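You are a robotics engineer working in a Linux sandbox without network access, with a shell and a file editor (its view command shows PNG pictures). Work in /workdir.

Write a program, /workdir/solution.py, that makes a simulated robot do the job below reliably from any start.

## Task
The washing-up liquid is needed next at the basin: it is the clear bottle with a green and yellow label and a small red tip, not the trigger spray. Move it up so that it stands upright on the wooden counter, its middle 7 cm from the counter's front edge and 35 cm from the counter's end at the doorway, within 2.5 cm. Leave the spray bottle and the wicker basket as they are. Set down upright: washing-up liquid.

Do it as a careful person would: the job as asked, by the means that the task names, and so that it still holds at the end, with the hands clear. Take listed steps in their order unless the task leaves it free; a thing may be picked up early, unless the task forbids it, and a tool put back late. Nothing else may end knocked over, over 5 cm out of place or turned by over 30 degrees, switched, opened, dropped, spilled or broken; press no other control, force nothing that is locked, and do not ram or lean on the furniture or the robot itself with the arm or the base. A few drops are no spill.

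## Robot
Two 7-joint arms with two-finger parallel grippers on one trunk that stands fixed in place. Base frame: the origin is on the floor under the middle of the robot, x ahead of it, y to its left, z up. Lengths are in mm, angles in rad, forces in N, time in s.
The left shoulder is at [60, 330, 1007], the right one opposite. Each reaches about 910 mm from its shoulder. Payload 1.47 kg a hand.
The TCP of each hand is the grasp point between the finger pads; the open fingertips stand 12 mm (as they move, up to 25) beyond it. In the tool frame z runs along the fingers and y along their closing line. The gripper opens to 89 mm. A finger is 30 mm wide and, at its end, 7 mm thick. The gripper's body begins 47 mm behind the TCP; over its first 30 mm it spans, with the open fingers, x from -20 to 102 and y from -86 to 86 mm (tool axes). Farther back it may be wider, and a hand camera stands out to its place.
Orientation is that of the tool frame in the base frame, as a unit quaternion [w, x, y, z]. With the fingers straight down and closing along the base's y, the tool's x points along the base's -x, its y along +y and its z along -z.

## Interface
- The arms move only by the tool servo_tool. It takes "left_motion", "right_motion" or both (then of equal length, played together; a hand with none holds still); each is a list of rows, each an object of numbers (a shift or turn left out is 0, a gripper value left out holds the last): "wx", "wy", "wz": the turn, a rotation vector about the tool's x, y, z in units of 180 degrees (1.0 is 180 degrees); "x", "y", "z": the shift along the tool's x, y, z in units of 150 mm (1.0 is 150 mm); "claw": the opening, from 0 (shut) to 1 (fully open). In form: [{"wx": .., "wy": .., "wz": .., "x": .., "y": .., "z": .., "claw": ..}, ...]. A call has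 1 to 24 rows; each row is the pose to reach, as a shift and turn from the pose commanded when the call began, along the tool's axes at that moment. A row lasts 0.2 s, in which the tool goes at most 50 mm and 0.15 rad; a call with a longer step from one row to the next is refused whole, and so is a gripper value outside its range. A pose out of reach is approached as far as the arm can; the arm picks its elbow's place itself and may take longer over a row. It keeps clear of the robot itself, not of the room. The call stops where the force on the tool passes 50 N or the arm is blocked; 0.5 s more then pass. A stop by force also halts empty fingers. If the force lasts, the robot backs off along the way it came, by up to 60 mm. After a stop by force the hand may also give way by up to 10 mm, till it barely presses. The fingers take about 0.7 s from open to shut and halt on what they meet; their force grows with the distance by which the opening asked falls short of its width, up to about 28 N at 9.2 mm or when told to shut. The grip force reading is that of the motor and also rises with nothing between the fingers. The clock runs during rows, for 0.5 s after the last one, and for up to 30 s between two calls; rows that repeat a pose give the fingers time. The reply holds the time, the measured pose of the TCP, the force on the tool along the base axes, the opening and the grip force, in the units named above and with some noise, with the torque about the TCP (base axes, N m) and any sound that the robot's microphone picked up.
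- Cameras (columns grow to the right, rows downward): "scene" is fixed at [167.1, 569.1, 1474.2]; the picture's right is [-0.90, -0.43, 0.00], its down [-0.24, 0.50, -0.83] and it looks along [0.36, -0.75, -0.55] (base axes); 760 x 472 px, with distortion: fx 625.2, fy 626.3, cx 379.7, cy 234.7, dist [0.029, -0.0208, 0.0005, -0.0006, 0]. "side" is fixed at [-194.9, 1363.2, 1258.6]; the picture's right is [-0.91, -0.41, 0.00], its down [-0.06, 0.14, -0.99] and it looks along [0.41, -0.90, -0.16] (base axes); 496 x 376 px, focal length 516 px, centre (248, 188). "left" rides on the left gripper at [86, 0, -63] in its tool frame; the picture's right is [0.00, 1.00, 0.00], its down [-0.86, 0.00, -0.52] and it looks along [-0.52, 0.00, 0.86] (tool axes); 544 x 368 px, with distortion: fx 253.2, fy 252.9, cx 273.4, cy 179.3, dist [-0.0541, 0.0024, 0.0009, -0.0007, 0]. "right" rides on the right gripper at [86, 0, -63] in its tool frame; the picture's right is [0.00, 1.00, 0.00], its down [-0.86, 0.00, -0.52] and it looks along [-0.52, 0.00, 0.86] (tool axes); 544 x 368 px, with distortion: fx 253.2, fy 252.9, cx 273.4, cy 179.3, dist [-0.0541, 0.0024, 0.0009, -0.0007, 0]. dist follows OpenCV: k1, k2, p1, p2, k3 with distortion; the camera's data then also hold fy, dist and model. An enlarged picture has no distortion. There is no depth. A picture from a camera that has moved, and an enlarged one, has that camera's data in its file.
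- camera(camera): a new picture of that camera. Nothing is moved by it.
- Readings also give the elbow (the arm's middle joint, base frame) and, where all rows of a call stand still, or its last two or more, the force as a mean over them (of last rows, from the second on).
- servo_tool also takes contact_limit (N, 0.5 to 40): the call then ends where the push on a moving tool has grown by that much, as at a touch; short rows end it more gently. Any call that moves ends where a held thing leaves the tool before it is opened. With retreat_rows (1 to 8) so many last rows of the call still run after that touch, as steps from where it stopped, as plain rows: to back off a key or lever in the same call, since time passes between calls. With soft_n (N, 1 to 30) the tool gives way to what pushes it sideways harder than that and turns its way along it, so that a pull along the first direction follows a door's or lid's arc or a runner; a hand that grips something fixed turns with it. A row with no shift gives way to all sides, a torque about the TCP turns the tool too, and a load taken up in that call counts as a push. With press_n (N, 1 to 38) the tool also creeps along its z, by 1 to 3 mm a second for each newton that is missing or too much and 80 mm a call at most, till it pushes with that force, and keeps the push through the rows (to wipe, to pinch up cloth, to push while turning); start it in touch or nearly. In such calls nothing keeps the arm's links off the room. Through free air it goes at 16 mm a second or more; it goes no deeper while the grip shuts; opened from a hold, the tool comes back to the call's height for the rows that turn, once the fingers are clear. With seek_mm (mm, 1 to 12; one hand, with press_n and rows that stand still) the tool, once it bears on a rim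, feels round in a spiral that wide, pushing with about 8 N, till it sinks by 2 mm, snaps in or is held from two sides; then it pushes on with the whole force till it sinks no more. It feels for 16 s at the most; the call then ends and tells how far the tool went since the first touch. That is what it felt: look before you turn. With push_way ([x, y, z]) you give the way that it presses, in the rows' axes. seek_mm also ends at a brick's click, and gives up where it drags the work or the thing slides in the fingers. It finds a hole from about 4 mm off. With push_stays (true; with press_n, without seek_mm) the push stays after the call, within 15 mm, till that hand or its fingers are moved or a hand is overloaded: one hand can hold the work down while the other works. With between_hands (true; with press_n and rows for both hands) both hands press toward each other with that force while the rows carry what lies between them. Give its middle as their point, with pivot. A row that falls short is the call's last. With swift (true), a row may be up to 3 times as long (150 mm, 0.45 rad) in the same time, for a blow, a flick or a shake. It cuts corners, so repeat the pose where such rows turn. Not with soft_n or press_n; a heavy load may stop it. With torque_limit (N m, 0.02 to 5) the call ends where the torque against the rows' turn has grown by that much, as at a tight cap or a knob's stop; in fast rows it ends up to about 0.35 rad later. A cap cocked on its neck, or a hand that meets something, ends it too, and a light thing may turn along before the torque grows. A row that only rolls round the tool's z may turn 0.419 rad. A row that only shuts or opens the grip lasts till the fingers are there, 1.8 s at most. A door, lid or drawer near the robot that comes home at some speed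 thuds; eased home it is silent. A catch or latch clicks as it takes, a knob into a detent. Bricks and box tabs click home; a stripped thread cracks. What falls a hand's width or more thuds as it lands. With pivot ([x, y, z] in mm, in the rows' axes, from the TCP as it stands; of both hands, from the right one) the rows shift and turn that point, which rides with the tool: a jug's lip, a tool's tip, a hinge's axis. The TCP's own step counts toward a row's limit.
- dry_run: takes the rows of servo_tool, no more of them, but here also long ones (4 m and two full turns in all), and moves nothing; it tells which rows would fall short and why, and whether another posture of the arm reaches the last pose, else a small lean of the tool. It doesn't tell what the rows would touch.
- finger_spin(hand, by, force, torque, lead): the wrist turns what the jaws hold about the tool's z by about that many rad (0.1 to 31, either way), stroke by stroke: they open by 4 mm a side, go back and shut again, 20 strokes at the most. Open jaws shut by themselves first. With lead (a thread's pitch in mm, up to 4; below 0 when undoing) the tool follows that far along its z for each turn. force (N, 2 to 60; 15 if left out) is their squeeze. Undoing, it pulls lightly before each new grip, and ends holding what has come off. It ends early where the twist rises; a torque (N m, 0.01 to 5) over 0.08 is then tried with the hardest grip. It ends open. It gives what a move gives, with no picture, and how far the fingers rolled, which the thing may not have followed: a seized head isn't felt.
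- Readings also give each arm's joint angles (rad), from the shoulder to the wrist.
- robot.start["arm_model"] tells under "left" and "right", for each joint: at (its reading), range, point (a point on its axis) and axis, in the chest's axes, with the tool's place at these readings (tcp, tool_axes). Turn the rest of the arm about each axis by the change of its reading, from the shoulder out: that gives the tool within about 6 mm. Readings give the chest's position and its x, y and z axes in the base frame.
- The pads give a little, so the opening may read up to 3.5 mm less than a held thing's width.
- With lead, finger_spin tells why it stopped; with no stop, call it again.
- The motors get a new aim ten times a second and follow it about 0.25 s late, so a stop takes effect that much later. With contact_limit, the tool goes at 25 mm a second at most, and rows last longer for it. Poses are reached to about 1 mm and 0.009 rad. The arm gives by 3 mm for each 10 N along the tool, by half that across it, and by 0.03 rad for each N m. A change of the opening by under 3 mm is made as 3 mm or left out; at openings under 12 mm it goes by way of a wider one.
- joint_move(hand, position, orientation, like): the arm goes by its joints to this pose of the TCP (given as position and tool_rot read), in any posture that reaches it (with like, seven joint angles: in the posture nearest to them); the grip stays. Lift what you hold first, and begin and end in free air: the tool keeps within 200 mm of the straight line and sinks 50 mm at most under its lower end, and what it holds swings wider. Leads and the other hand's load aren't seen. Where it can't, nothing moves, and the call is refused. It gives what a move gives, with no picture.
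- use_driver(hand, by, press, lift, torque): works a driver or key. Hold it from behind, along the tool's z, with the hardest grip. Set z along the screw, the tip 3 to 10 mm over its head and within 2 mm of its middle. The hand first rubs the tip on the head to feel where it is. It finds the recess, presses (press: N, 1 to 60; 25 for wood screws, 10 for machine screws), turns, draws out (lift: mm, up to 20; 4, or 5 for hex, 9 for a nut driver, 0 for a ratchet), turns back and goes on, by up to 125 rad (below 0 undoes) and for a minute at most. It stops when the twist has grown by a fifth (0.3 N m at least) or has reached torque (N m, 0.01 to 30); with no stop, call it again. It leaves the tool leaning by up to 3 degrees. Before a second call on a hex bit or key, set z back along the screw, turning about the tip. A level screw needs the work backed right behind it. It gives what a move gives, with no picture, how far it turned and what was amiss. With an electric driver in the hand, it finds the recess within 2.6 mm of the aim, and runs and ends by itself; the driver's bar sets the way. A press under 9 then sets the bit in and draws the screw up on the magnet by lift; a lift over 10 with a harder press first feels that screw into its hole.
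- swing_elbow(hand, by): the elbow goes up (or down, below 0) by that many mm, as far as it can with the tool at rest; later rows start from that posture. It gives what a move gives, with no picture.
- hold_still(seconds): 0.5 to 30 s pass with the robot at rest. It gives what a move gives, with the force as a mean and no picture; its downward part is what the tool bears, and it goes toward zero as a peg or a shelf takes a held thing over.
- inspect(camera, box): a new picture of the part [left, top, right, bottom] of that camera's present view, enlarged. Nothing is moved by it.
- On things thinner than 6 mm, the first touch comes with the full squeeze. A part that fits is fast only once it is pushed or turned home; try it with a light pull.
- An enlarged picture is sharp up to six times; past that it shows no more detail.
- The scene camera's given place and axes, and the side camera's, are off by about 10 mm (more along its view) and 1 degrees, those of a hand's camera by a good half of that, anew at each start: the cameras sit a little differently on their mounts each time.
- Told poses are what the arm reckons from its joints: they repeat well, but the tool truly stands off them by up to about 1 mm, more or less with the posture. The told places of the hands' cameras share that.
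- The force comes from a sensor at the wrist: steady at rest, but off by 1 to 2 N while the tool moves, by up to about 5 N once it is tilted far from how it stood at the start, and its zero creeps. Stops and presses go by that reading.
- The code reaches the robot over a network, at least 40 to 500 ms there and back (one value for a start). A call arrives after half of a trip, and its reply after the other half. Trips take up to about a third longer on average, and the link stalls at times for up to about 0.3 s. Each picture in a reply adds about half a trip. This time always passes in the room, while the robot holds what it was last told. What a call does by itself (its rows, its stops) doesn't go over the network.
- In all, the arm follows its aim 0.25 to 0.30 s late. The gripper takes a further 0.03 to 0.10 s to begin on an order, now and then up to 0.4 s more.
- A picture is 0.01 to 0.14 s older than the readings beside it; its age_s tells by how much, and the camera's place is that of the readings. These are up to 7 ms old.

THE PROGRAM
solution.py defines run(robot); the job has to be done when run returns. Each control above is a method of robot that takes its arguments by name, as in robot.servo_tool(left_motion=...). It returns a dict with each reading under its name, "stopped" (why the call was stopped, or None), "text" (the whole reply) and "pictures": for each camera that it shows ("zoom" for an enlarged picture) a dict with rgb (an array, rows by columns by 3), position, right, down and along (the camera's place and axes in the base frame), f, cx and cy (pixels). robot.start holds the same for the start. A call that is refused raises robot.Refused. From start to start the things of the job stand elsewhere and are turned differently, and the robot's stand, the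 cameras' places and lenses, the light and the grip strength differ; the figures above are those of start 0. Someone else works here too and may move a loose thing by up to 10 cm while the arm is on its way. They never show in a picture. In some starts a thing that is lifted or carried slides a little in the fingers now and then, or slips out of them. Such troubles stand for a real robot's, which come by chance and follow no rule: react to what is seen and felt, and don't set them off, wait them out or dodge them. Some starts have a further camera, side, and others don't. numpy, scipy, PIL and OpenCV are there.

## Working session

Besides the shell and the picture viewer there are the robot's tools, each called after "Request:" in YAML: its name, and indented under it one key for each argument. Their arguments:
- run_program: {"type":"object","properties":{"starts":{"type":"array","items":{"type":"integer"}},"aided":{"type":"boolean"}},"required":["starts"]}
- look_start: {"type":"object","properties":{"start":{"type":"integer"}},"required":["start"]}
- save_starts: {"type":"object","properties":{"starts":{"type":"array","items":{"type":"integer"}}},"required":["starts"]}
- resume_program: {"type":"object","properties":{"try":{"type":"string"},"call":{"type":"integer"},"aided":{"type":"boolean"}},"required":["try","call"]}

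Start 0 reads:
time: 0.0
left_position: [376.3, 108.4, 1109.1]
left_tool_rot: [0.0, 0.0, 1.0, 0.0]
left_ft_force: [0.0, 0.0, 0.0]
left_ft_torque: [0.0, 0.0, 0.0]
left_width: 88.8
left_finger_force: 0.1
left_joint angles: [0.689, -0.302, -0.063, 1.941, -0.019, 1.501, -2.512]
left_elbow: [33.1, 356.1, 1302.3]
right_position: [387.3, -253.1, 1078.9]
right_tool_rot: [0.0, 0.0, 1.0, 0.0]
right_ft_force: [0.0, 0.0, 0.0]
right_ft_torque: [0.0, 0.0, 0.0]
right_width: 88.8
right_finger_force: 0.1
right_joint angles: [0.614, -0.508, -0.288, 2.173, -0.14, 1.459, -2.766]
right_elbow: [-12.0, -398.9, 1286.9]
chest position: [0.1, -0.0, 1007.0]
chest axes: [[1.0, 0.0, 0.0], [0.0, 1.0, 0.0], [0.0, 0.0, 1.0]]
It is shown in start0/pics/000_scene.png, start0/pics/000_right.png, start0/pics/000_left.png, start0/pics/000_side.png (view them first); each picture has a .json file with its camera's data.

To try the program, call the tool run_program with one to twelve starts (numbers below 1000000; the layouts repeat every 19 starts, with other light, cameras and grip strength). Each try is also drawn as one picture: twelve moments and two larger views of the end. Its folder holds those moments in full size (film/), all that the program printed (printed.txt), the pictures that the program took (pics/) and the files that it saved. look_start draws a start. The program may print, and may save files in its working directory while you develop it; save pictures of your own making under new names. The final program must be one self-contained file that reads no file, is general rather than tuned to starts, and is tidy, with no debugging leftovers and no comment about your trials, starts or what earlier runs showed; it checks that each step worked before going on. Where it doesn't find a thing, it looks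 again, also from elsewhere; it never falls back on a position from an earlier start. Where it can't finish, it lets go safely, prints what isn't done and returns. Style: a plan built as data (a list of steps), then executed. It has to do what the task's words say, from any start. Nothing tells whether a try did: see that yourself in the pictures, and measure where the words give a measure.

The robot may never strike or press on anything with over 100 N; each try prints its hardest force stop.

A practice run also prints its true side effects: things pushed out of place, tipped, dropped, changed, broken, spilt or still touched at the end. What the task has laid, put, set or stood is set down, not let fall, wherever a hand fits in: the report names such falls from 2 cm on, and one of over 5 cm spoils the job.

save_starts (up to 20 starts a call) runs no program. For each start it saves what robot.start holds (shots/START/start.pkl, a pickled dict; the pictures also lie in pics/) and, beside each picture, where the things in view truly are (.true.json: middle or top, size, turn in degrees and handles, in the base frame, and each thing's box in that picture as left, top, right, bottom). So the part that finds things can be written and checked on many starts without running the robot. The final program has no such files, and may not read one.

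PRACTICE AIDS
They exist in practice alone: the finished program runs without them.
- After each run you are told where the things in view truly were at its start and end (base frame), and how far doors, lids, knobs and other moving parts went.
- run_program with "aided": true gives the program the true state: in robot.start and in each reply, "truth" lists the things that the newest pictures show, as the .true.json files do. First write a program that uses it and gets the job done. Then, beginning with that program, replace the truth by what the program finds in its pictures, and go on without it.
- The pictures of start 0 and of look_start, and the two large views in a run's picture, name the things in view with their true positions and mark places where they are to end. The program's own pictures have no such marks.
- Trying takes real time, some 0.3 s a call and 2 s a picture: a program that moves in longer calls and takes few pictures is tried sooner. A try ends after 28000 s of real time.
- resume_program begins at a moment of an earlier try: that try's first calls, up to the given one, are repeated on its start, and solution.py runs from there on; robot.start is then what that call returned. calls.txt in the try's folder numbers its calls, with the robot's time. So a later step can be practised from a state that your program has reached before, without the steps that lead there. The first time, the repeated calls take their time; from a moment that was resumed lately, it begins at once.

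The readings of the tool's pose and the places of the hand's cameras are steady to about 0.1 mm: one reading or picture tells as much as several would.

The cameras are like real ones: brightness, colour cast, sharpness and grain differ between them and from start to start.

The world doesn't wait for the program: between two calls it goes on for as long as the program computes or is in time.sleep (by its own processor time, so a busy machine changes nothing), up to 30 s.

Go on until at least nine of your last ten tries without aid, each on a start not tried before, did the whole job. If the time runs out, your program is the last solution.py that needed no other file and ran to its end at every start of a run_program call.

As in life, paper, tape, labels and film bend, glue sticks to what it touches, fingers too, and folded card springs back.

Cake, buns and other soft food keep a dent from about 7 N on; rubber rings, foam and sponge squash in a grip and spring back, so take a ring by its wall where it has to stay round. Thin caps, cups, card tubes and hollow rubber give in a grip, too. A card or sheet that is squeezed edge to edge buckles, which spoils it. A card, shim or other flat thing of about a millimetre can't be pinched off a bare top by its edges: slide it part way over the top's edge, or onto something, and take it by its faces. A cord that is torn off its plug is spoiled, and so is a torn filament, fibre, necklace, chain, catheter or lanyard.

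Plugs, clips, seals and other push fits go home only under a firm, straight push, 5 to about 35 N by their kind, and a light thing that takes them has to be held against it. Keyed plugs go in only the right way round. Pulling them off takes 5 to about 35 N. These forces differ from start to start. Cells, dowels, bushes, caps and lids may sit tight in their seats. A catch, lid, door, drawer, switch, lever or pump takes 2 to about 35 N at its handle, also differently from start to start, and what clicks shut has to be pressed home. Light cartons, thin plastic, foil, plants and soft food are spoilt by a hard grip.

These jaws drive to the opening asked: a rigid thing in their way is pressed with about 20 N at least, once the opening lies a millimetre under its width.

```bash
cd /workdir; ls -laR . | head -50; cat start0/pics/*.json; nproc; free -g; python3 -c "import cv2, scipy, numpy; print(cv2.__version__, scipy.__version__, numpy.__version__)"; python3 --version
```

```text
.:
total 16
drwxr-xr-x  4 agent agent 4096 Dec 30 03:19 .
drwxr-xr-x 22 root  root  4096 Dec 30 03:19 ..
drwxr-xr-x  2 agent agent 4096 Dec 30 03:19 pics
drwxr-xr-x  3 agent agent 4096 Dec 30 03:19 start0

./pics:
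total 8
drwxr-xr-x 2 agent agent 4096 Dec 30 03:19 .
drwxr-xr-x 4 agent agent 4096 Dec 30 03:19 ..

./start0:
total 12
drwxr-xr-x 3 agent agent 4096 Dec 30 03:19 .
drwxr-xr-x 4 agent agent 4096 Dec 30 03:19 ..
drwxr-xr-x 2 agent agent 4096 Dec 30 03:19 pics

./start0/pics:
total 1448
drwxr-xr-x 2 agent agent   4096 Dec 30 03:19 .
drwxr-xr-x 3 agent agent   4096 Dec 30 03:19 ..
-rw-r--r-- 1 agent agent    273 Jan  1  1970 000_left.json
-rw-r--r-- 1 agent agent 302066 Jan  1  1970 000_left.png
-rw-r--r-- 1 agent agent    273 Jan  1  1970 000_right.json
-rw-r--r-- 1 agent agent 305712 Jan  1  1970 000_right.png
-rw-r--r-- 1 agent agent    274 Jan  1  1970 000_scene.json
-rw-r--r-- 1 agent agent 556529 Jan  1  1970 000_scene.png
-rw-r--r-- 1 agent agent    199 Jan  1  1970 000_side.json
-rw-r--r-- 1 agent agent 288294 Jan  1  1970 000_side.png
{"position": [290.6, 109.1, 1171.5], "right": [0.0006, 1.0, 0.0002], "down": [0.8553, -0.0007, 0.5181], "along": [0.5181, -0.0001, -0.8553], "f": 253.2, "cx": 273.4, "cy": 179.3, "fy": 252.9, "dist": [-0.0541, 0.0024, 0.0009, -0.0007, 0], "model": "radial", "age_s": 0.047}{"position": [301.4, -253.2, 1142.0], "right": [0.0003, 1.0, 0.0003], "down": [0.8552, -0.0005, 0.5184], "along": [0.5184, 0.0001, -0.8552], "f": 253.2, "cx": 273.4, "cy": 179.3, "fy": 252.9, "dist": [-0.0541, 0.0024, 0.0009, -0.0007, 0], "model": "radial", "age_s": 0.029}{"position": [167.1, 569.1, 1474.2], "right": [-0.904, -0.4275, 0.0], "down": [-0.2353, 0.4976, -0.8349], "along": [0.3569, -0.7548, -0.5504], "f": 625.2, "cx": 379.7, "cy": 234.7, "fy": 626.3, "dist": [0.029, -0.0208, 0.0005, -0.0006, 0], "model": "radial", "age_s": 0.041}{"position": [-194.9, 1363.2, 1258.6], "right": [-0.9104, -0.4138, 0.0], "down": [-0.0643, 0.1415, -0.9878], "along": [0.4087, -0.8993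, -0.1554], "f": 516.5, "cx": 248.0, "cy": 188.0, "age_s": 0.049}2
               total        used        free      shared  buff/cache   available
Mem:               3           0           3           0           0           3
Swap:              0           0           0
4.12.0 1.16.1 2.3.5
Python 3.13.15
```

View /workdir/start0/pics/000_scene.png

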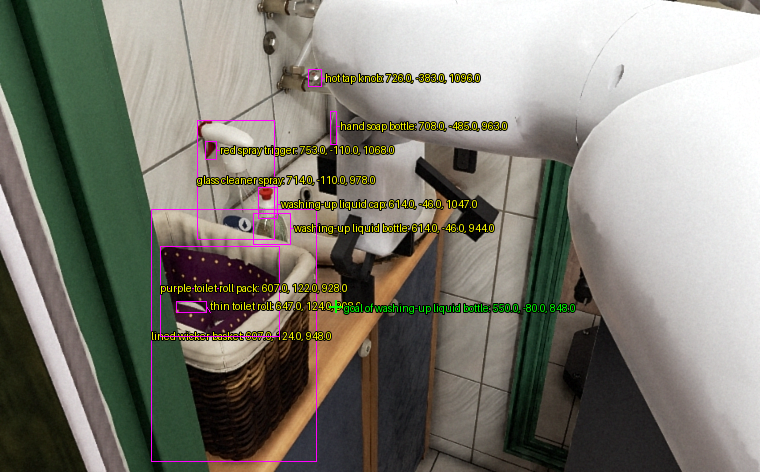

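View /workdir/start0/pics/000_right.png

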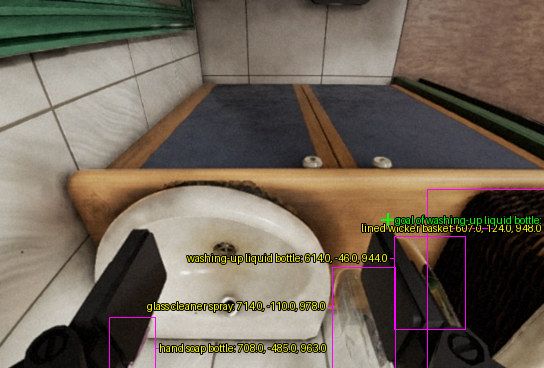

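View /workdir/start0/pics/000_left.png

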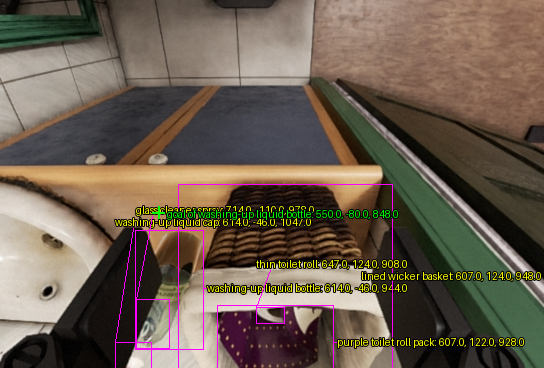

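View /workdir/start0/pics/000_side.png

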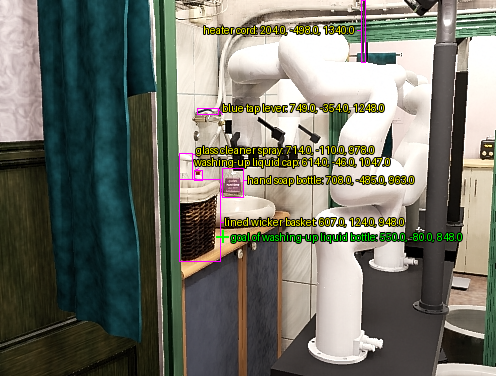

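Request:
save_starts:
  starts: [0,1,2,3,4,5,6,7,8,9,10,11,12,13,14,15,16,17,18,19]

```text
shots/0: start.pkl, pics/000_scene.true.json, pics/000_right.true.json, pics/000_left.true.json, pics/000_side.true.json
shots/1: start.pkl, pics/000_scene.true.json, pics/000_right.true.json, pics/000_left.true.json, pics/000_side.true.json
shots/2: start.pkl, pics/000_scene.true.json, pics/000_right.true.json, pics/000_left.true.json
shots/3: start.pkl, pics/000_scene.true.json, pics/000_right.true.json, pics/000_left.true.json, pics/000_side.true.json
shots/4: start.pkl, pics/000_scene.true.json, pics/000_right.true.json, pics/000_left.true.json, pics/000_side.true.json
shots/5: start.pkl, pics/000_scene.true.json, pics/000_right.true.json, pics/000_left.true.json, pics/000_side.true.json
shots/6: start.pkl, pics/000_scene.true.json, pics/000_right.true.json, pics/000_left.true.json, pics/000_side.true.json
shots/7: start.pkl, pics/000_scene.true.json, pics/000_right.true.json, pics/000_left.true.json, pics/000_side.true.json
shots/8: start.pkl, pics/000_scene.true.json, pics/000_right.true.json, pics/000_left.true.json, pics/000_side.true.json
shots/9: start.pkl, pics/000_scene.true.json, pics/000_right.true.json, pics/000_left.true.json, pics/000_side.true.json
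shots/10: start.pkl, pics/000_scene.true.json, pics/000_right.true.json, pics/000_left.true.json, pics/000_side.true.json
shots/11: start.pkl, pics/000_scene.true.json, pics/000_right.true.json, pics/000_left.true.json, pics/000_side.true.json
shots/12: start.pkl, pics/000_scene.true.json, pics/000_right.true.json, pics/000_left.true.json, pics/000_side.true.json
shots/13: start.pkl, pics/000_scene.true.json, pics/000_right.true.json, pics/000_left.true.json, pics/000_side.true.json
shots/14: start.pkl, pics/000_scene.true.json, pics/000_right.true.json, pics/000_left.true.json, pics/000_side.true.json
shots/15: start.pkl, pics/000_scene.true.json, pics/000_right.true.json, pics/000_left.true.json
shots/16: start.pkl, pics/000_scene.true.json, pics/000_right.true.json, pics/000_left.true.json, pics/000_side.true.json
shots/17: start.pkl, pics/000_scene.true.json, pics/000_right.true.json, pics/000_left.true.json, pics/000_side.true.json
shots/18: start.pkl, pics/000_scene.true.json, pics/000_right.true.json, pics/000_left.true.json, pics/000_side.true.json
shots/19: start.pkl, pics/000_scene.true.json, pics/000_right.true.json, pics/000_left.true.json, pics/000_side.true.json
```

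```bash
cd /workdir; ls shots/0 shots/0/pics; for c in scene right left side; do echo $c; cat shots/0/pics/000_$c.true.json; echo; done; python3 -c "
import pickle
d=pickle.load(open('shots/0/start.pkl','rb'))
for k,v in d.items():
    if k=='pictures':
        for c,p in v.items(): print(c,{a:(b if a!='rgb' else b.shape) for a,b in p.items()})
    else: print(k,repr(v))
"
```

```text
shots/0:
pics
start.pkl

shots/0/pics:
000_left.json
000_left.png
000_left.true.json
000_right.json
000_right.png
000_right.true.json
000_scene.json
000_scene.png
000_scene.true.json
000_side.json
000_side.png
000_side.true.json
scene
{"time_s": 0.0, "things": [{"name": "washing-up liquid bottle", "centre": [614.0, -46.0, 944.0], "size": [70.0, 45.0, 192.0], "yaw": 84.0, "tilt": 0, "foot_top_z": [848.0, 1040.0], "box": [253, 213, 290, 244]}, {"name": "vanity top", "top": [630.0, 50.0, 848.0], "size": [270.0, 390.0], "yaw": -180.0}, {"name": "lined wicker basket", "centre": [607.0, 124.0, 948.0], "size": [236.0, 192.0, 200.0], "yaw": -180.0, "tilt": 0, "foot_top_z": [848.0, 1048.0], "box": [151, 209, 316, 461]}, {"name": "washing-up liquid cap", "centre": [614.0, -46.0, 1047.0], "size": [25.0, 25.0, 39.0], "yaw": 84.0, "tilt": 0, "foot_top_z": [1027.0, 1066.0], "box": [258, 187, 277, 218]}, {"name": "purple toilet roll pack", "centre": [607.0, 122.0, 928.0], "corners": [[521.0, 72.0, 859.0], [693.0, 72.0, 859.0], [693.0, 176.0, 859.0], [521.0, 176.0, 859.0]], "top_z": 1023.0, "box": [160, 246, 279, 336]}, {"name": "thin toilet roll", "centre": [647.0, 124.0, 908.0], "size": [78.0, 78.0, 97.0], "yaw": 180.0, "tilt": 0, "foot_top_z": [859.0, 956.0], "box": [176, 301, 206, 312]}, {"name": "hot tap knob", "centre": [726.0, -383.0, 1096.0], "handles": [[726.0, -382.0, 1097.0]], "moves": "turns",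 "axis": [0.0, 0.5, 0.87], "pivot": [726.0, -387.0, 1088.0], "now": 0.0, "shut_open": [0.0, 90.0], "box": [308, 69, 321, 86]}, {"name": "red spray trigger", "centre": [753.0, -110.0, 1068.0], "handles": [[758.0, -110.0, 1062.0]], "moves": "turns", "axis": [0.0, 1.0, 0.0], "pivot": [745.0, -110.0, 1090.0], "now": -0.0, "shut_open": [0.0, 22.0], "box": [205, 141, 216, 159]}, {"name": "glass cleaner spray", "centre": [714.0, -110.0, 978.0], "size": [105.0, 54.0, 261.0], "yaw": -180.0, "tilt": 0, "foot_top_z": [848.0, 1109.0], "box": [197, 120, 274, 239]}, {"name": "heater cord", "centre": [204.0, -498.0, 1340.0], "corners": [[200.0, -498.0, 801.0], [209.0, -498.0, 1023.0], [209.0, -498.0, 1043.0], [200.0, -498.0, 801.0]], "top_z": 1930.0}, {"name": "blue tap lever", "centre": [749.0, -354.0, 1248.0], "handles": [[763.0, -351.0, 1250.0]], "moves": "turns", "axis": [0.0, 0.0, 1.0], "pivot": [717.0, -359.0, 1241.0], "now": 0.0, "shut_open": [0.0, 90.0]}, {"name": "hand soap bottle", "centre": [708.0, -485.0, 963.0], "size": [86.0, 46.0, 116.0], "yaw": -149.0, "tilt": 0, "foot_top_z": [905.0, 1021.0], "box": [330, 111, 336, 144]}]}
right
{"time_s": 0.0, "things": [{"name": "washing-up liquid bottle", "centre": [614.0, -46.0, 944.0], "size": [70.0, 45.0, 192.0], "yaw": 84.0, "tilt": 0, "foot_top_z": [848.0, 1040.0], "box": [394, 236, 465, 329]}, {"name": "vanity top", "top": [630.0, 50.0, 848.0], "size": [270.0, 390.0], "yaw": -180.0}, {"name": "lined wicker basket", "centre": [607.0, 124.0, 948.0], "size": [236.0, 192.0, 200.0], "yaw": -180.0, "tilt": 0, "foot_top_z": [848.0, 1048.0], "box": [427, 189, 559, 379]}, {"name": "washing-up liquid cap", "centre": [614.0, -46.0, 1047.0], "size": [25.0, 25.0, 39.0], "yaw": 84.0, "tilt": 0, "foot_top_z": [1027.0, 1066.0]}, {"name": "purple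 toilet roll pack", "centre": [607.0, 122.0, 928.0], "corners": [[521.0, 72.0, 859.0], [693.0, 72.0, 859.0], [693.0, 176.0, 859.0], [521.0, 176.0, 859.0]], "top_z": 1023.0}, {"name": "thin toilet roll", "centre": [647.0, 124.0, 908.0], "size": [78.0, 78.0, 97.0], "yaw": 180.0, "tilt": 0, "foot_top_z": [859.0, 956.0]}, {"name": "hot tap knob", "centre": [726.0, -383.0, 1096.0], "handles": [[726.0, -382.0, 1097.0]], "moves": "turns", "axis": [0.0, 0.5, 0.87], "pivot": [726.0, -387.0, 1088.0], "now": 0.0, "shut_open": [0.0, 90.0]}, {"name": "red spray trigger", "centre": [753.0, -110.0, 1068.0], "handles": [[758.0, -110.0, 1062.0]], "moves": "turns", "axis": [0.0, 1.0, 0.0], "pivot": [745.0, -110.0, 1090.0], "now": -0.0, "shut_open": [0.0, 22.0]}, {"name": "glass cleaner spray", "centre": [714.0, -110.0, 978.0], "size": [105.0, 54.0, 261.0], "yaw": -180.0, "tilt": 0, "foot_top_z": [848.0, 1109.0], "box": [332, 267, 395, 383]}, {"name": "heater cord", "centre": [204.0, -498.0, 1340.0], "corners": [[200.0, -498.0, 801.0], [209.0, -498.0, 1023.0], [209.0, -498.0, 1043.0], [200.0, -498.0, 801.0]], "top_z": 1930.0}, {"name": "blue tap lever", "centre": [749.0, -354.0, 1248.0], "handles": [[763.0, -351.0, 1250.0]], "moves": "turns", "axis": [0.0, 0.0, 1.0], "pivot": [717.0, -359.0, 1241.0], "now": 0.0, "shut_open": [0.0, 90.0]}, {"name": "hand soap bottle", "centre": [708.0, -485.0, 963.0], "size": [86.0, 46.0, 116.0], "yaw": -149.0, "tilt": 0, "foot_top_z": [905.0, 1021.0], "box": [109, 317, 155, 381]}]}
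left
{"time_s": 0.0, "things": [{"name": "washing-up liquid bottle", "centre": [614.0, -46.0, 944.0], "size": [70.0, 45.0, 192.0], "yaw": 84.0, "tilt": 0, "foot_top_z": [848.0, 1040.0], "box": [135, 230, 203, 349]}, {"name": "vanity top", "top": [630.0, 50.0, 848.0], "size": [270.0, 390.0], "yaw": -180.0}, {"name": "lined wicker basket", "centre": [607.0, 124.0, 948.0], "size": [236.0, 192.0, 200.0], "yaw": -180.0, "tilt": 0, "foot_top_z": [848.0, 1048.0], "box": [178, 184, 392, 382]}, {"name": "washing-up liquid cap", "centre": [614.0, -46.0, 1047.0], "size": [25.0, 25.0, 39.0], "yaw": 84.0, "tilt": 0, "foot_top_z": [1027.0, 1066.0], "box": [115, 342, 151, 381]}, {"name": "purple toilet roll pack", "centre": [607.0, 122.0, 928.0], "corners": [[521.0, 72.0, 859.0], [693.0, 72.0, 859.0], [693.0, 176.0, 859.0], [521.0, 176.0, 859.0]], "top_z": 1023.0, "box": [217, 305, 333, 374]}, {"name": "thin toilet roll", "centre": [647.0, 124.0, 908.0], "size": [78.0, 78.0, 97.0], "yaw": 180.0, "tilt": 0, "foot_top_z": [859.0, 956.0], "box": [256, 307, 284, 323]}, {"name": "hot tap knob", "centre": [726.0, -383.0, 1096.0], "handles": [[726.0, -382.0, 1097.0]], "moves": "turns", "axis": [0.0, 0.5, 0.87], "pivot": [726.0, -387.0, 1088.0], "now": 0.0, "shut_open": [0.0, 90.0]}, {"name": "red spray trigger", "centre": [753.0, -110.0, 1068.0], "handles": [[758.0, -110.0, 1062.0]], "moves": "turns", "axis": [0.0, 1.0, 0.0], "pivot": [745.0, -110.0, 1090.0], "now": -0.0, "shut_open": [0.0, 22.0]}, {"name": "glass cleaner spray", "centre": [714.0, -110.0, 978.0], "size": [105.0, 54.0, 261.0], "yaw": -180.0, "tilt": 0, "foot_top_z": [848.0, 1109.0], "box": [136, 299, 169, 348]}, {"name": "heater cord", "centre": [204.0, -498.0, 1340.0], "corners": [[200.0, -498.0, 801.0], [209.0, -498.0, 1023.0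], [209.0, -498.0, 1043.0], [200.0, -498.0, 801.0]], "top_z": 1930.0}, {"name": "blue tap lever", "centre": [749.0, -354.0, 1248.0], "handles": [[763.0, -351.0, 1250.0]], "moves": "turns", "axis": [0.0, 0.0, 1.0], "pivot": [717.0, -359.0, 1241.0], "now": 0.0, "shut_open": [0.0, 90.0]}, {"name": "hand soap bottle", "centre": [708.0, -485.0, 963.0], "size": [86.0, 46.0, 116.0], "yaw": -149.0, "tilt": 0, "foot_top_z": [905.0, 1021.0]}]}
side
{"time_s": 0.0, "things": [{"name": "washing-up liquid bottle", "centre": [614.0, -46.0, 944.0], "size": [70.0, 45.0, 192.0], "yaw": 84.0, "tilt": 0, "foot_top_z": [848.0, 1040.0]}, {"name": "vanity top", "top": [630.0, 50.0, 848.0], "size": [270.0, 390.0], "yaw": -180.0}, {"name": "lined wicker basket", "centre": [607.0, 124.0, 948.0], "size": [236.0, 192.0, 200.0], "yaw": -180.0, "tilt": 0, "foot_top_z": [848.0, 1048.0], "box": [179, 179, 220, 261]}, {"name": "washing-up liquid cap", "centre": [614.0, -46.0, 1047.0], "size": [25.0, 25.0, 39.0], "yaw": 84.0, "tilt": 0, "foot_top_z": [1027.0, 1066.0], "box": [194, 170, 202, 180]}, {"name": "purple toilet roll pack", "centre": [607.0, 122.0, 928.0], "corners": [[521.0, 72.0, 859.0], [693.0, 72.0, 859.0], [693.0, 176.0, 859.0], [521.0, 176.0, 859.0]], "top_z": 1023.0}, {"name": "thin toilet roll", "centre": [647.0, 124.0, 908.0], "size": [78.0, 78.0, 97.0], "yaw": 180.0, "tilt": 0, "foot_top_z": [859.0, 956.0]}, {"name": "hot tap knob", "centre": [726.0, -383.0, 1096.0], "handles": [[726.0, -382.0, 1097.0]], "moves": "turns", "axis": [0.0, 0.5, 0.87], "pivot": [726.0, -387.0, 1088.0], "now": 0.0, "shut_open": [0.0, 90.0]}, {"name": "red spray trigger", "centre": [753.0, -110.0, 1068.0], "handles": [[758.0, -110.0, 1062.0]], "moves": "turns", "axis": [0.0, 1.0, 0.0], "pivot": [745.0, -110.0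, 1090.0], "now": -0.0, "shut_open": [0.0, 22.0]}, {"name": "glass cleaner spray", "centre": [714.0, -110.0, 978.0], "size": [105.0, 54.0, 261.0], "yaw": -180.0, "tilt": 0, "foot_top_z": [848.0, 1109.0], "box": [179, 153, 192, 179]}, {"name": "heater cord", "centre": [204.0, -498.0, 1340.0], "corners": [[200.0, -498.0, 801.0], [209.0, -498.0, 1023.0], [209.0, -498.0, 1043.0], [200.0, -498.0, 801.0]], "top_z": 1930.0, "box": [361, 0, 365, 62]}, {"name": "blue tap lever", "centre": [749.0, -354.0, 1248.0], "handles": [[763.0, -351.0, 1250.0]], "moves": "turns", "axis": [0.0, 0.0, 1.0], "pivot": [717.0, -359.0, 1241.0], "now": 0.0, "shut_open": [0.0, 90.0], "box": [197, 108, 218, 114]}, {"name": "hand soap bottle", "centre": [708.0, -485.0, 963.0], "size": [86.0, 46.0, 116.0], "yaw": -149.0, "tilt": 0, "foot_top_z": [905.0, 1021.0], "box": [222, 168, 243, 197]}]}
stopped None
text 'time: 0.0\nleft_position: [376.3, 108.4, 1109.1]\nleft_tool_rot: [0.0, 0.0, 1.0, 0.0]\nleft_ft_force: [0.0, 0.0, 0.0]\nleft_ft_torque: [0.0, 0.0, 0.0]\nleft_width: 88.8\nleft_finger_force: 0.1\nleft_joint angles: [0.689, -0.302, -0.063, 1.941, -0.019, 1.501, -2.512]\nleft_elbow: [33.1, 356.1, 1302.3]\nright_position: [387.3, -253.1, 1078.9]\nright_tool_rot: [0.0, 0.0, 1.0, 0.0]\nright_ft_force: [0.0, 0.0, 0.0]\nright_ft_torque: [0.0, 0.0, 0.0]\nright_width: 88.8\nright_finger_force: 0.1\nright_joint angles: [0.614, -0.508, -0.288, 2.173, -0.14, 1.459, -2.766]\nright_elbow: [-12.0, -398.9, 1286.9]\nchest position: [0.1, -0.0, 1007.0]\nchest axes: [[1.0, 0.0, 0.0], [0.0, 1.0, 0.0], [0.0, 0.0, 1.0]]'
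time 0.0
left_position [376.3, 108.4, 1109.1]
left_tool_rot [0.0, 0.0, 1.0, 0.0]
left_ft_force [0.0, 0.0, 0.0]
left_ft_torque [0.0, 0.0, 0.0]
left_width 88.8
left_finger_force 0.1
left_joint angles [0.689, -0.302, -0.063, 1.941, -0.019, 1.501, -2.512]
left_elbow [33.1, 356.1, 1302.3]
right_position [387.3, -253.1, 1078.9]
right_tool_rot [0.0, 0.0, 1.0, 0.0]
right_ft_force [0.0, 0.0, 0.0]
right_ft_torque [0.0, 0.0, 0.0]
right_width 88.8
right_finger_force 0.1
right_joint angles [0.614, -0.508, -0.288, 2.173, -0.14, 1.459, -2.766]
right_elbow [-12.0, -398.9, 1286.9]
chest position [0.1, -0.0, 1007.0]
chest axes [[1.0, 0.0, 0.0], [0.0, 1.0, 0.0], [0.0, 0.0, 1.0]]
scene {'position': array([ 167.1,  569.1, 1474.2]), 'right': array([-0.904 , -0.4275,  0.    ]), 'down': array([-0.2353,  0.4976, -0.8349]), 'along': array([ 0.3569, -0.7548, -0.5504]), 'f': 625.2, 'cx': 379.7, 'cy': 234.7, 'fy': 626.3, 'dist': array([ 0.029 , -0.0208,  0.0005, -0.0006,  0.    ]), 'model': 'radial', 'age_s': 0.041, 'rgb': (472, 760, 3)}
right {'position': array([ 301.4, -253.2, 1142. ]), 'right': array([3.e-04, 1.e+00, 3.e-04]), 'down': array([ 8.552e-01, -5.000e-04,  5.184e-01]), 'along': array([ 5.184e-01,  1.000e-04, -8.552e-01]), 'f': 253.2, 'cx': 273.4, 'cy': 179.3, 'fy': 252.9, 'dist': array([-0.0541,  0.0024,  0.0009, -0.0007,  0.    ]), 'model': 'radial', 'age_s': 0.029, 'rgb': (368, 544, 3)}
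left {'position': array([ 290.6,  109.1, 1171.5]), 'right': array([6.e-04, 1.e+00, 2.e-04]), 'down': array([ 8.553e-01, -7.000e-04,  5.181e-01]), 'along': array([ 5.181e-01, -1.000e-04, -8.553e-01]), 'f': 253.2, 'cx': 273.4, 'cy': 179.3, 'fy': 252.9, 'dist': array([-0.0541,  0.0024,  0.0009, -0.0007,  0.    ]), 'model': 'radial', 'age_s': 0.047, 'rgb': (368, 544, 3)}
side {'position': array([-194.9, 1363.2, 1258.6]), 'right': array([-0.9104, -0.4138,  0.    ]), 'down': array([-0.0643,  0.1415, -0.9878]), 'along': array([ 0.4087, -0.8993, -0.1554]), 'f': 516.5, 'cx': 248.0, 'cy': 188.0, 'age_s': 0.049, 'rgb': (376, 496, 3)}
arm_model {'left': {'at': [0.68888, -0.30194, -0.06336, 1.94168, -0.01885, 1.50133, -2.51223], 'range': [[-3.05433, 3.05433], [-2.02458, 2.05949], [-3.05433, 3.05433], [-0.05236, 3.15905], [-3.05433, 3.05433], [-1.65806, 3.10669], [-3.05433, 3.05433]], 'point': [[60.0, 330.0, 0.0], [60.0, 330.0, 0.0], [-7.3, 385.4, 279.7], [33.4, 356.2, 295.3], [314.8, 153.0, 348.9], [314.8, 153.0, 348.9], [376.3, 108.3, 251.9]], 'axis': [[0.0, 0.0, -1.0], [0.6356, 0.772, 0.0], [0.2296, -0.1891, -0.9547], [0.5876, 0.8089, -0.0189], [-0.8063, 0.5874, 0.0693], [0.5888, 0.8083, 0.0], [0.0, 0.0001, 1.0]], 'slides': [False, False, False, False, False, False, False], 'tcp': [376.3, 108.3, 102.1], 'tool_axes': [[-1.0, 0.0001, 0.0], [0.0001, 1.0, -0.0001], [0.0, -0.0001, -1.0]]}, 'right': {'at': [0.61401, -0.50807, -0.28868, 2.17311, -0.1398, 1.45962, -2.76652], 'range': [[-3.05433, 3.05433], [-2.02458, 2.05949], [-3.05433, 3.05433], [-0.05236, 3.15905], [-3.05433, 3.05433], [-1.65806, 3.10669], [-3.05433, 3.05433]], 'point': [[60.0, -330.0, 0.0], [60.0, -330.0, 0.0], [-56.5, -412.1, 256.0], [-11.9, -399.0, 280.5], [316.6, -281.0, 318.8], [316.6, -281.0, 318.8], [387.3, -253.2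, 221.8]], 'axis': [[0.0, 0.0, 1.0], [-0.5761, 0.8174, 0.0], [-0.3976, -0.2802, 0.8737], [-0.3489, 0.9269, 0.1385], [0.9246, 0.3646, -0.1107], [-0.3669, 0.9303, -0.0001], [0.0002, 0.0, -1.0]], 'slides': [False, False, False, False, False, False, False], 'tcp': [387.3, -253.2, 72.0], 'tool_axes': [[-1.0, -0.0006, -0.0002], [-0.0006, 1.0, 0.0], [0.0002, 0.0, -1.0]]}}
```

```bash
cd /workdir; cat > tab.py <<'E'
import pickle,json,sys,glob
import numpy as np
for s in sorted(int(p.split('/')[1]) for p in glob.glob('shots/*')):
    d=pickle.load(open(f'shots/{s}/start.pkl','rb'))
    T={}
    for f in glob.glob(f'shots/{s}/pics/*.true.json'):
        for t in json.load(open(f))['things']: T[t['name']]=t
    def g(n):
        t=T.get(n)
        if not t: return None
        return (t.get('centre',t.get('top')),t.get('yaw'))
    print(s,'bot',g('washing-up liquid bottle'),T['washing-up liquid bottle']['size'],'top',g('vanity top'),T.get('vanity top',{}).get('size'),'bask',g('lined wicker basket'),'spr',g('glass cleaner spray'))
    print('     L',d['left_position'],d['left_tool_rot'],'R',d['right_position'],d['right_tool_rot'],d['chest position'],d['scene']['position'], [k for k in T if k not in ()] if s==1 else '')
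E
python3 tab.py
python3 - <<'E'
from PIL import Image
for cam,(w,h),n in (('scene',(760,472),2),('left',(544,368),3),('right',(544,368),3)):
    for k in range(0,20,10 if n==3 else 10):
        pass
import math
def sheet(cam,ids,cols,name,sc=1):
    ims=[Image.open(f'shots/{s}/pics/000_{cam}.png') for s in ids]
    w,h=int(ims[0].width*sc),int(ims[0].height*sc)
    S=Image.new('RGB',(w*cols,h*math.ceil(len(ims)/cols)))
    for i,m in enumerate(ims): S.paste(m.resize((w,h)),(w*(i%cols),h*(i//cols)))
    S.save(name)
sheet('scene',range(20),4,'pics/s_scene.png',0.6)
sheet('left',range(20),4,'pics/s_left.png',0.8)
sheet('right',range(20),4,'pics/s_right.png',0.8)
E
```

```text
0 bot ([614.0, -46.0, 944.0], 84.0) [70.0, 45.0, 192.0] top ([630.0, 50.0, 848.0], -180.0) [270.0, 390.0] bask ([607.0, 124.0, 948.0], -180.0) spr ([714.0, -110.0, 978.0], -180.0)Traceback (most recent call last):
  File "/workdir/tab.py", line 13, in <module>
    print('     L',d['left_position'],d['left_tool_rot'],'R',d['right_position'],d['right_tool_rot'],d['chest position'],d['scene']['position'], [k for k in T if k not in ()] if s==1 else '')
                                                                                                                         ~^^^^^^^^^
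KeyError: 'scene'
```

```bash
cd /workdir; sed -i "s/d\['scene'\]/d['pictures']['scene']/" tab.py; python3 tab.py
```

```text
0 bot ([614.0, -46.0, 944.0], 84.0) [70.0, 45.0, 192.0] top ([630.0, 50.0, 848.0], -180.0) [270.0, 390.0] bask ([607.0, 124.0, 948.0], -180.0) spr ([714.0, -110.0, 978.0], -180.0)
     L [376.3, 108.4, 1109.1] [0.0, 0.0, 1.0, 0.0] R [387.3, -253.1, 1078.9] [0.0, 0.0, 1.0, 0.0] [0.1, -0.0, 1007.0] [ 167.1  569.1 1474.2] 
1 bot ([648.0, -26.0, 944.0], -116.0) [70.0, 45.0, 192.0] top None None bask ([607.0, 124.0, 948.0], 180.0) spr ([713.0, -110.0, 978.0], 180.0)
     L [361.5, 151.3, 1106.9] [0.0, 0.001, 1.0, -0.001] R [356.0, -163.1, 1118.6] [0.0, 0.001, 1.0, 0.0] [0.0, -0.0, 1006.9] [ 296.   582.8 1544.5] ['washing-up liquid bottle', 'thin toilet roll', 'lined wicker basket', 'purple toilet roll pack', 'washing-up liquid cap', 'glass cleaner spray', 'heater cord', 'hot tap knob']
2 bot ([755.0, -131.0, 944.0], -145.0) [70.0, 45.0, 192.0] top ([630.0, -50.0, 848.0], 180.0) [270.0, 390.0] bask ([607.0, 24.0, 948.0], 180.0) spr ([713.0, -210.0, 978.0], 180.0)
     L [390.0, 37.1, 1054.7] [0.0, 0.0, 1.0, 0.0] R [318.7, -228.8, 1180.7] [-0.001, 0.001, 1.0, 0.001] [-0.1, -0.0, 1007.1] [ 355.6   43.8 2123.4] 
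3 bot ([637.0, -133.0, 944.0], 165.0) [70.0, 45.0, 192.0] top ([630.0, -50.0, 848.0], 180.0) [270.0, 390.0] bask ([607.0, 24.0, 948.0], 180.0) spr ([713.0, -210.0, 978.0], 180.0)
     L [391.3, 21.1, 1160.0] [0.001, 0.0, 1.0, 0.0] R [359.3, -291.2, 1106.4] [0.001, 0.0, 1.0, 0.001] [0.0, -0.0, 1007.1] [ 338.6  400.  1631. ] 
4 bot ([641.0, -31.0, 944.0], 15.0) [70.0, 45.0, 192.0] top ([630.0, 50.0, 848.0], 180.0) [270.0, 390.0] bask ([607.0, 124.0, 948.0], 180.0) spr ([713.0, -110.0, 978.0], 180.0)
     L [368.7, 131.5, 1144.5] [-0.001, 0.0, 1.0, 0.001] R [357.2, -160.9, 1123.2] [-0.001, 0.001, 1.0, 0.0] [0.2, 0.1, 1007.0] [ 484.2 -413.5 1663.6] 
5 bot ([638.0, -81.0, 944.0], 172.0) [70.0, 45.0, 192.0] top ([630.0, 0.0, 848.0], 180.0) [270.0, 390.0] bask ([607.0, 74.0, 948.0], 180.0) spr None
     L [379.6, 94.3, 1131.3] [0.0, 0.001, 1.0, 0.001] R [328.6, -213.7, 1145.6] [0.0, 0.0, 1.0, 0.0] [-0.0, 0.1, 1007.1] [ 355.8  470.9 1621.9] 
6 bot ([734.0, -126.0, 944.0], 159.0) [70.0, 45.0, 192.0] top None None bask ([607.0, 24.0, 948.0], 180.0) spr ([713.0, -210.0, 978.0], 180.0)
     L [384.5, 75.5, 1121.8] [0.001, 0.001, 1.0, -0.001] R [363.0, -285.9, 1119.9] [0.001, -0.003, 1.0, 0.002] [-0.0, 0.1, 1007.0] [ 354.1  146.2 1760.3] 
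7 bot ([601.0, -75.0, 944.0], 22.0) [70.0, 45.0, 192.0] top ([630.0, 0.0, 848.0], 180.0) [270.0, 390.0] bask ([607.0, 74.0, 948.0], 180.0) spr ([713.0, -160.0, 978.0], 180.0)
     L [457.5, 69.7, 1127.0] [0.0, 0.0, 1.0, 0.0] R [331.6, -209.1, 1154.6] [0.0, 0.0, 1.0, -0.001] [0.2, 0.1, 1007.0] [  34.2  747.4 1710.7] 
8 bot ([710.0, -82.0, 944.0], 16.0) [70.0, 45.0, 192.0] top None None bask ([607.0, 74.0, 948.0], 180.0) spr ([713.0, -160.0, 978.0], 180.0)
     L [371.5, 123.6, 1162.5] [0.0, 0.001, 1.0, 0.0] R [344.6, -186.5, 1111.2] [0.0, 0.001, 1.0, 0.0] [-0.1, -0.1, 1006.8] [ 439.8  141.8 1786.8] 
9 bot ([694.0, -117.0, 944.0], 164.0) [70.0, 45.0, 192.0] top ([630.0, -50.0, 848.0], 180.0) [270.0, 390.0] bask ([607.0, 24.0, 948.0], 180.0) spr ([713.0, -210.0, 978.0], 180.0)
     L [384.3, 75.3, 1145.7] [0.0, 0.001, 1.0, 0.0] R [356.2, -295.6, 1145.1] [0.0, 0.001, 1.0, 0.0] [0.0, 0.1, 1007.1] [ 546.    46.8 1809.8] 
10 bot ([672.0, -77.0, 944.0], 37.0) [70.0, 45.0, 192.0] top ([630.0, 0.0, 848.0], 180.0) [270.0, 390.0] bask ([607.0, 74.0, 948.0], 180.0) spr None
     L [386.8, 61.5, 1172.2] [0.0, -0.002, 1.0, 0.0] R [309.6, -240.6, 1172.8] [0.001, 0.001, 1.0, 0.001] [-0.0, -0.1, 1006.8] [-331.3 1451.8 2147.9] 
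11 bot ([699.0, -144.0, 944.0], 178.0) [70.0, 45.0, 192.0] top None None bask ([607.0, 24.0, 948.0], 180.0) spr None
     L [319.1, 29.5, 1175.4] [-0.001, 0.0, 1.0, 0.001] R [339.1, -314.9, 1152.2] [0.002, -0.001, 1.0, 0.001] [-0.0, 0.2, 1007.1] [ 309.7  369.8 1644.4] 
12 bot ([640.0, -22.0, 944.0], 10.0) [70.0, 45.0, 192.0] top None None bask ([607.0, 124.0, 948.0], 180.0) spr None
     L [360.9, 151.8, 1146.0] [0.001, 0.001, 1.0, 0.001] R [333.0, -206.4, 1139.2] [0.0, 0.0, 1.0, 0.0] [0.1, -0.0, 1007.1] [ 303.9  514.7 1609.7] 
13 bot ([733.0, -81.0, 944.0], 82.0) [70.0, 45.0, 192.0] top ([630.0, 0.0, 848.0], 180.0) [270.0, 390.0] bask ([607.0, 74.0, 948.0], 180.0) spr ([713.0, -160.0, 978.0], 180.0)
     L [380.6, 92.5, 1100.9] [0.0, 0.0, 1.0, 0.0] R [343.7, -187.7, 1142.8] [0.001, 0.0, 1.0, 0.001] [-0.0, -0.1, 1006.9] [ 305.5 -458.7 1615.4] 
14 bot ([706.0, -128.0, 944.0], 171.0) [70.0, 45.0, 192.0] top ([630.0, -50.0, 848.0], 180.0) [270.0, 390.0] bask ([607.0, 24.0, 948.0], 180.0) spr None
     L [318.3, 33.9, 1141.6] [0.0, 0.001, 1.0, 0.0] R [321.7, -223.9, 1140.8] [-0.001, 0.001, 1.0, 0.0] [-0.1, -0.1, 1007.0] [ 187.6  433.7 1530.1] 
15 bot ([651.0, -77.0, 944.0], 101.0) [70.0, 45.0, 192.0] top None None bask ([607.0, 74.0, 948.0], 180.0) spr ([713.0, -160.0, 978.0], 180.0)
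     L [388.1, 51.3, 1076.6] [0.0, 0.0, 1.0, 0.0] R [329.4, -211.2, 1154.5] [0.0, -0.001, 1.0, 0.0] [0.1, 0.0, 1006.9] [ 422.   120.5 1791.5] 
16 bot ([691.0, -91.0, 944.0], 11.0) [70.0, 45.0, 192.0] top None None bask ([607.0, 74.0, 948.0], 180.0) spr ([713.0, -160.0, 978.0], 180.0)
     L [374.4, 116.6, 1121.3] [0.001, 0.0, 1.0, 0.0] R [406.9, -220.3, 1080.2] [0.001, 0.0, 1.0, -0.001] [0.1, 0.1, 1007.1] [ 324.6  454.5 1624.7] 
17 bot ([643.0, -80.0, 944.0], 30.0) [70.0, 45.0, 192.0] top ([630.0, 0.0, 848.0], 180.0) [270.0, 390.0] bask ([607.0, 74.0, 948.0], 180.0) spr ([713.0, -160.0, 978.0], 180.0)
     L [387.3, 58.2, 1086.2] [0.0, 0.001, 1.0, 0.0] R [393.3, -243.2, 1108.7] [0.0, 0.0, 1.0, 0.0] [0.2, -0.2, 1007.0] [  41.2  728.4 1734.8] 
18 bot ([610.0, -127.0, 944.0], -36.0) [70.0, 45.0, 192.0] top ([630.0, -50.0, 848.0], 180.0) [270.0, 390.0] bask ([607.0, 24.0, 948.0], 180.0) spr ([713.0, -210.0, 978.0], 180.0)
     L [462.5, 21.8, 1089.1] [0.001, 0.001, 1.0, 0.0] R [325.5, -217.8, 1146.9] [0.0, 0.0, 1.0, 0.0] [-0.1, 0.0, 1006.8] [ 251.7   38.4 1745.9] 
19 bot ([614.0, -46.0, 944.0], 84.0) [70.0, 45.0, 192.0] top ([630.0, 50.0, 848.0], 180.0) [270.0, 390.0] bask ([607.0, 124.0, 948.0], 180.0) spr None
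     L [377.5, 103.5, 1136.5] [0.0, 0.001, 1.0, 0.0] R [349.7, -175.7, 1183.1] [0.0, 0.0, 1.0, 0.0] [-0.1, -0.3, 1007.0] [  24.6  722.  1779.7] 
```

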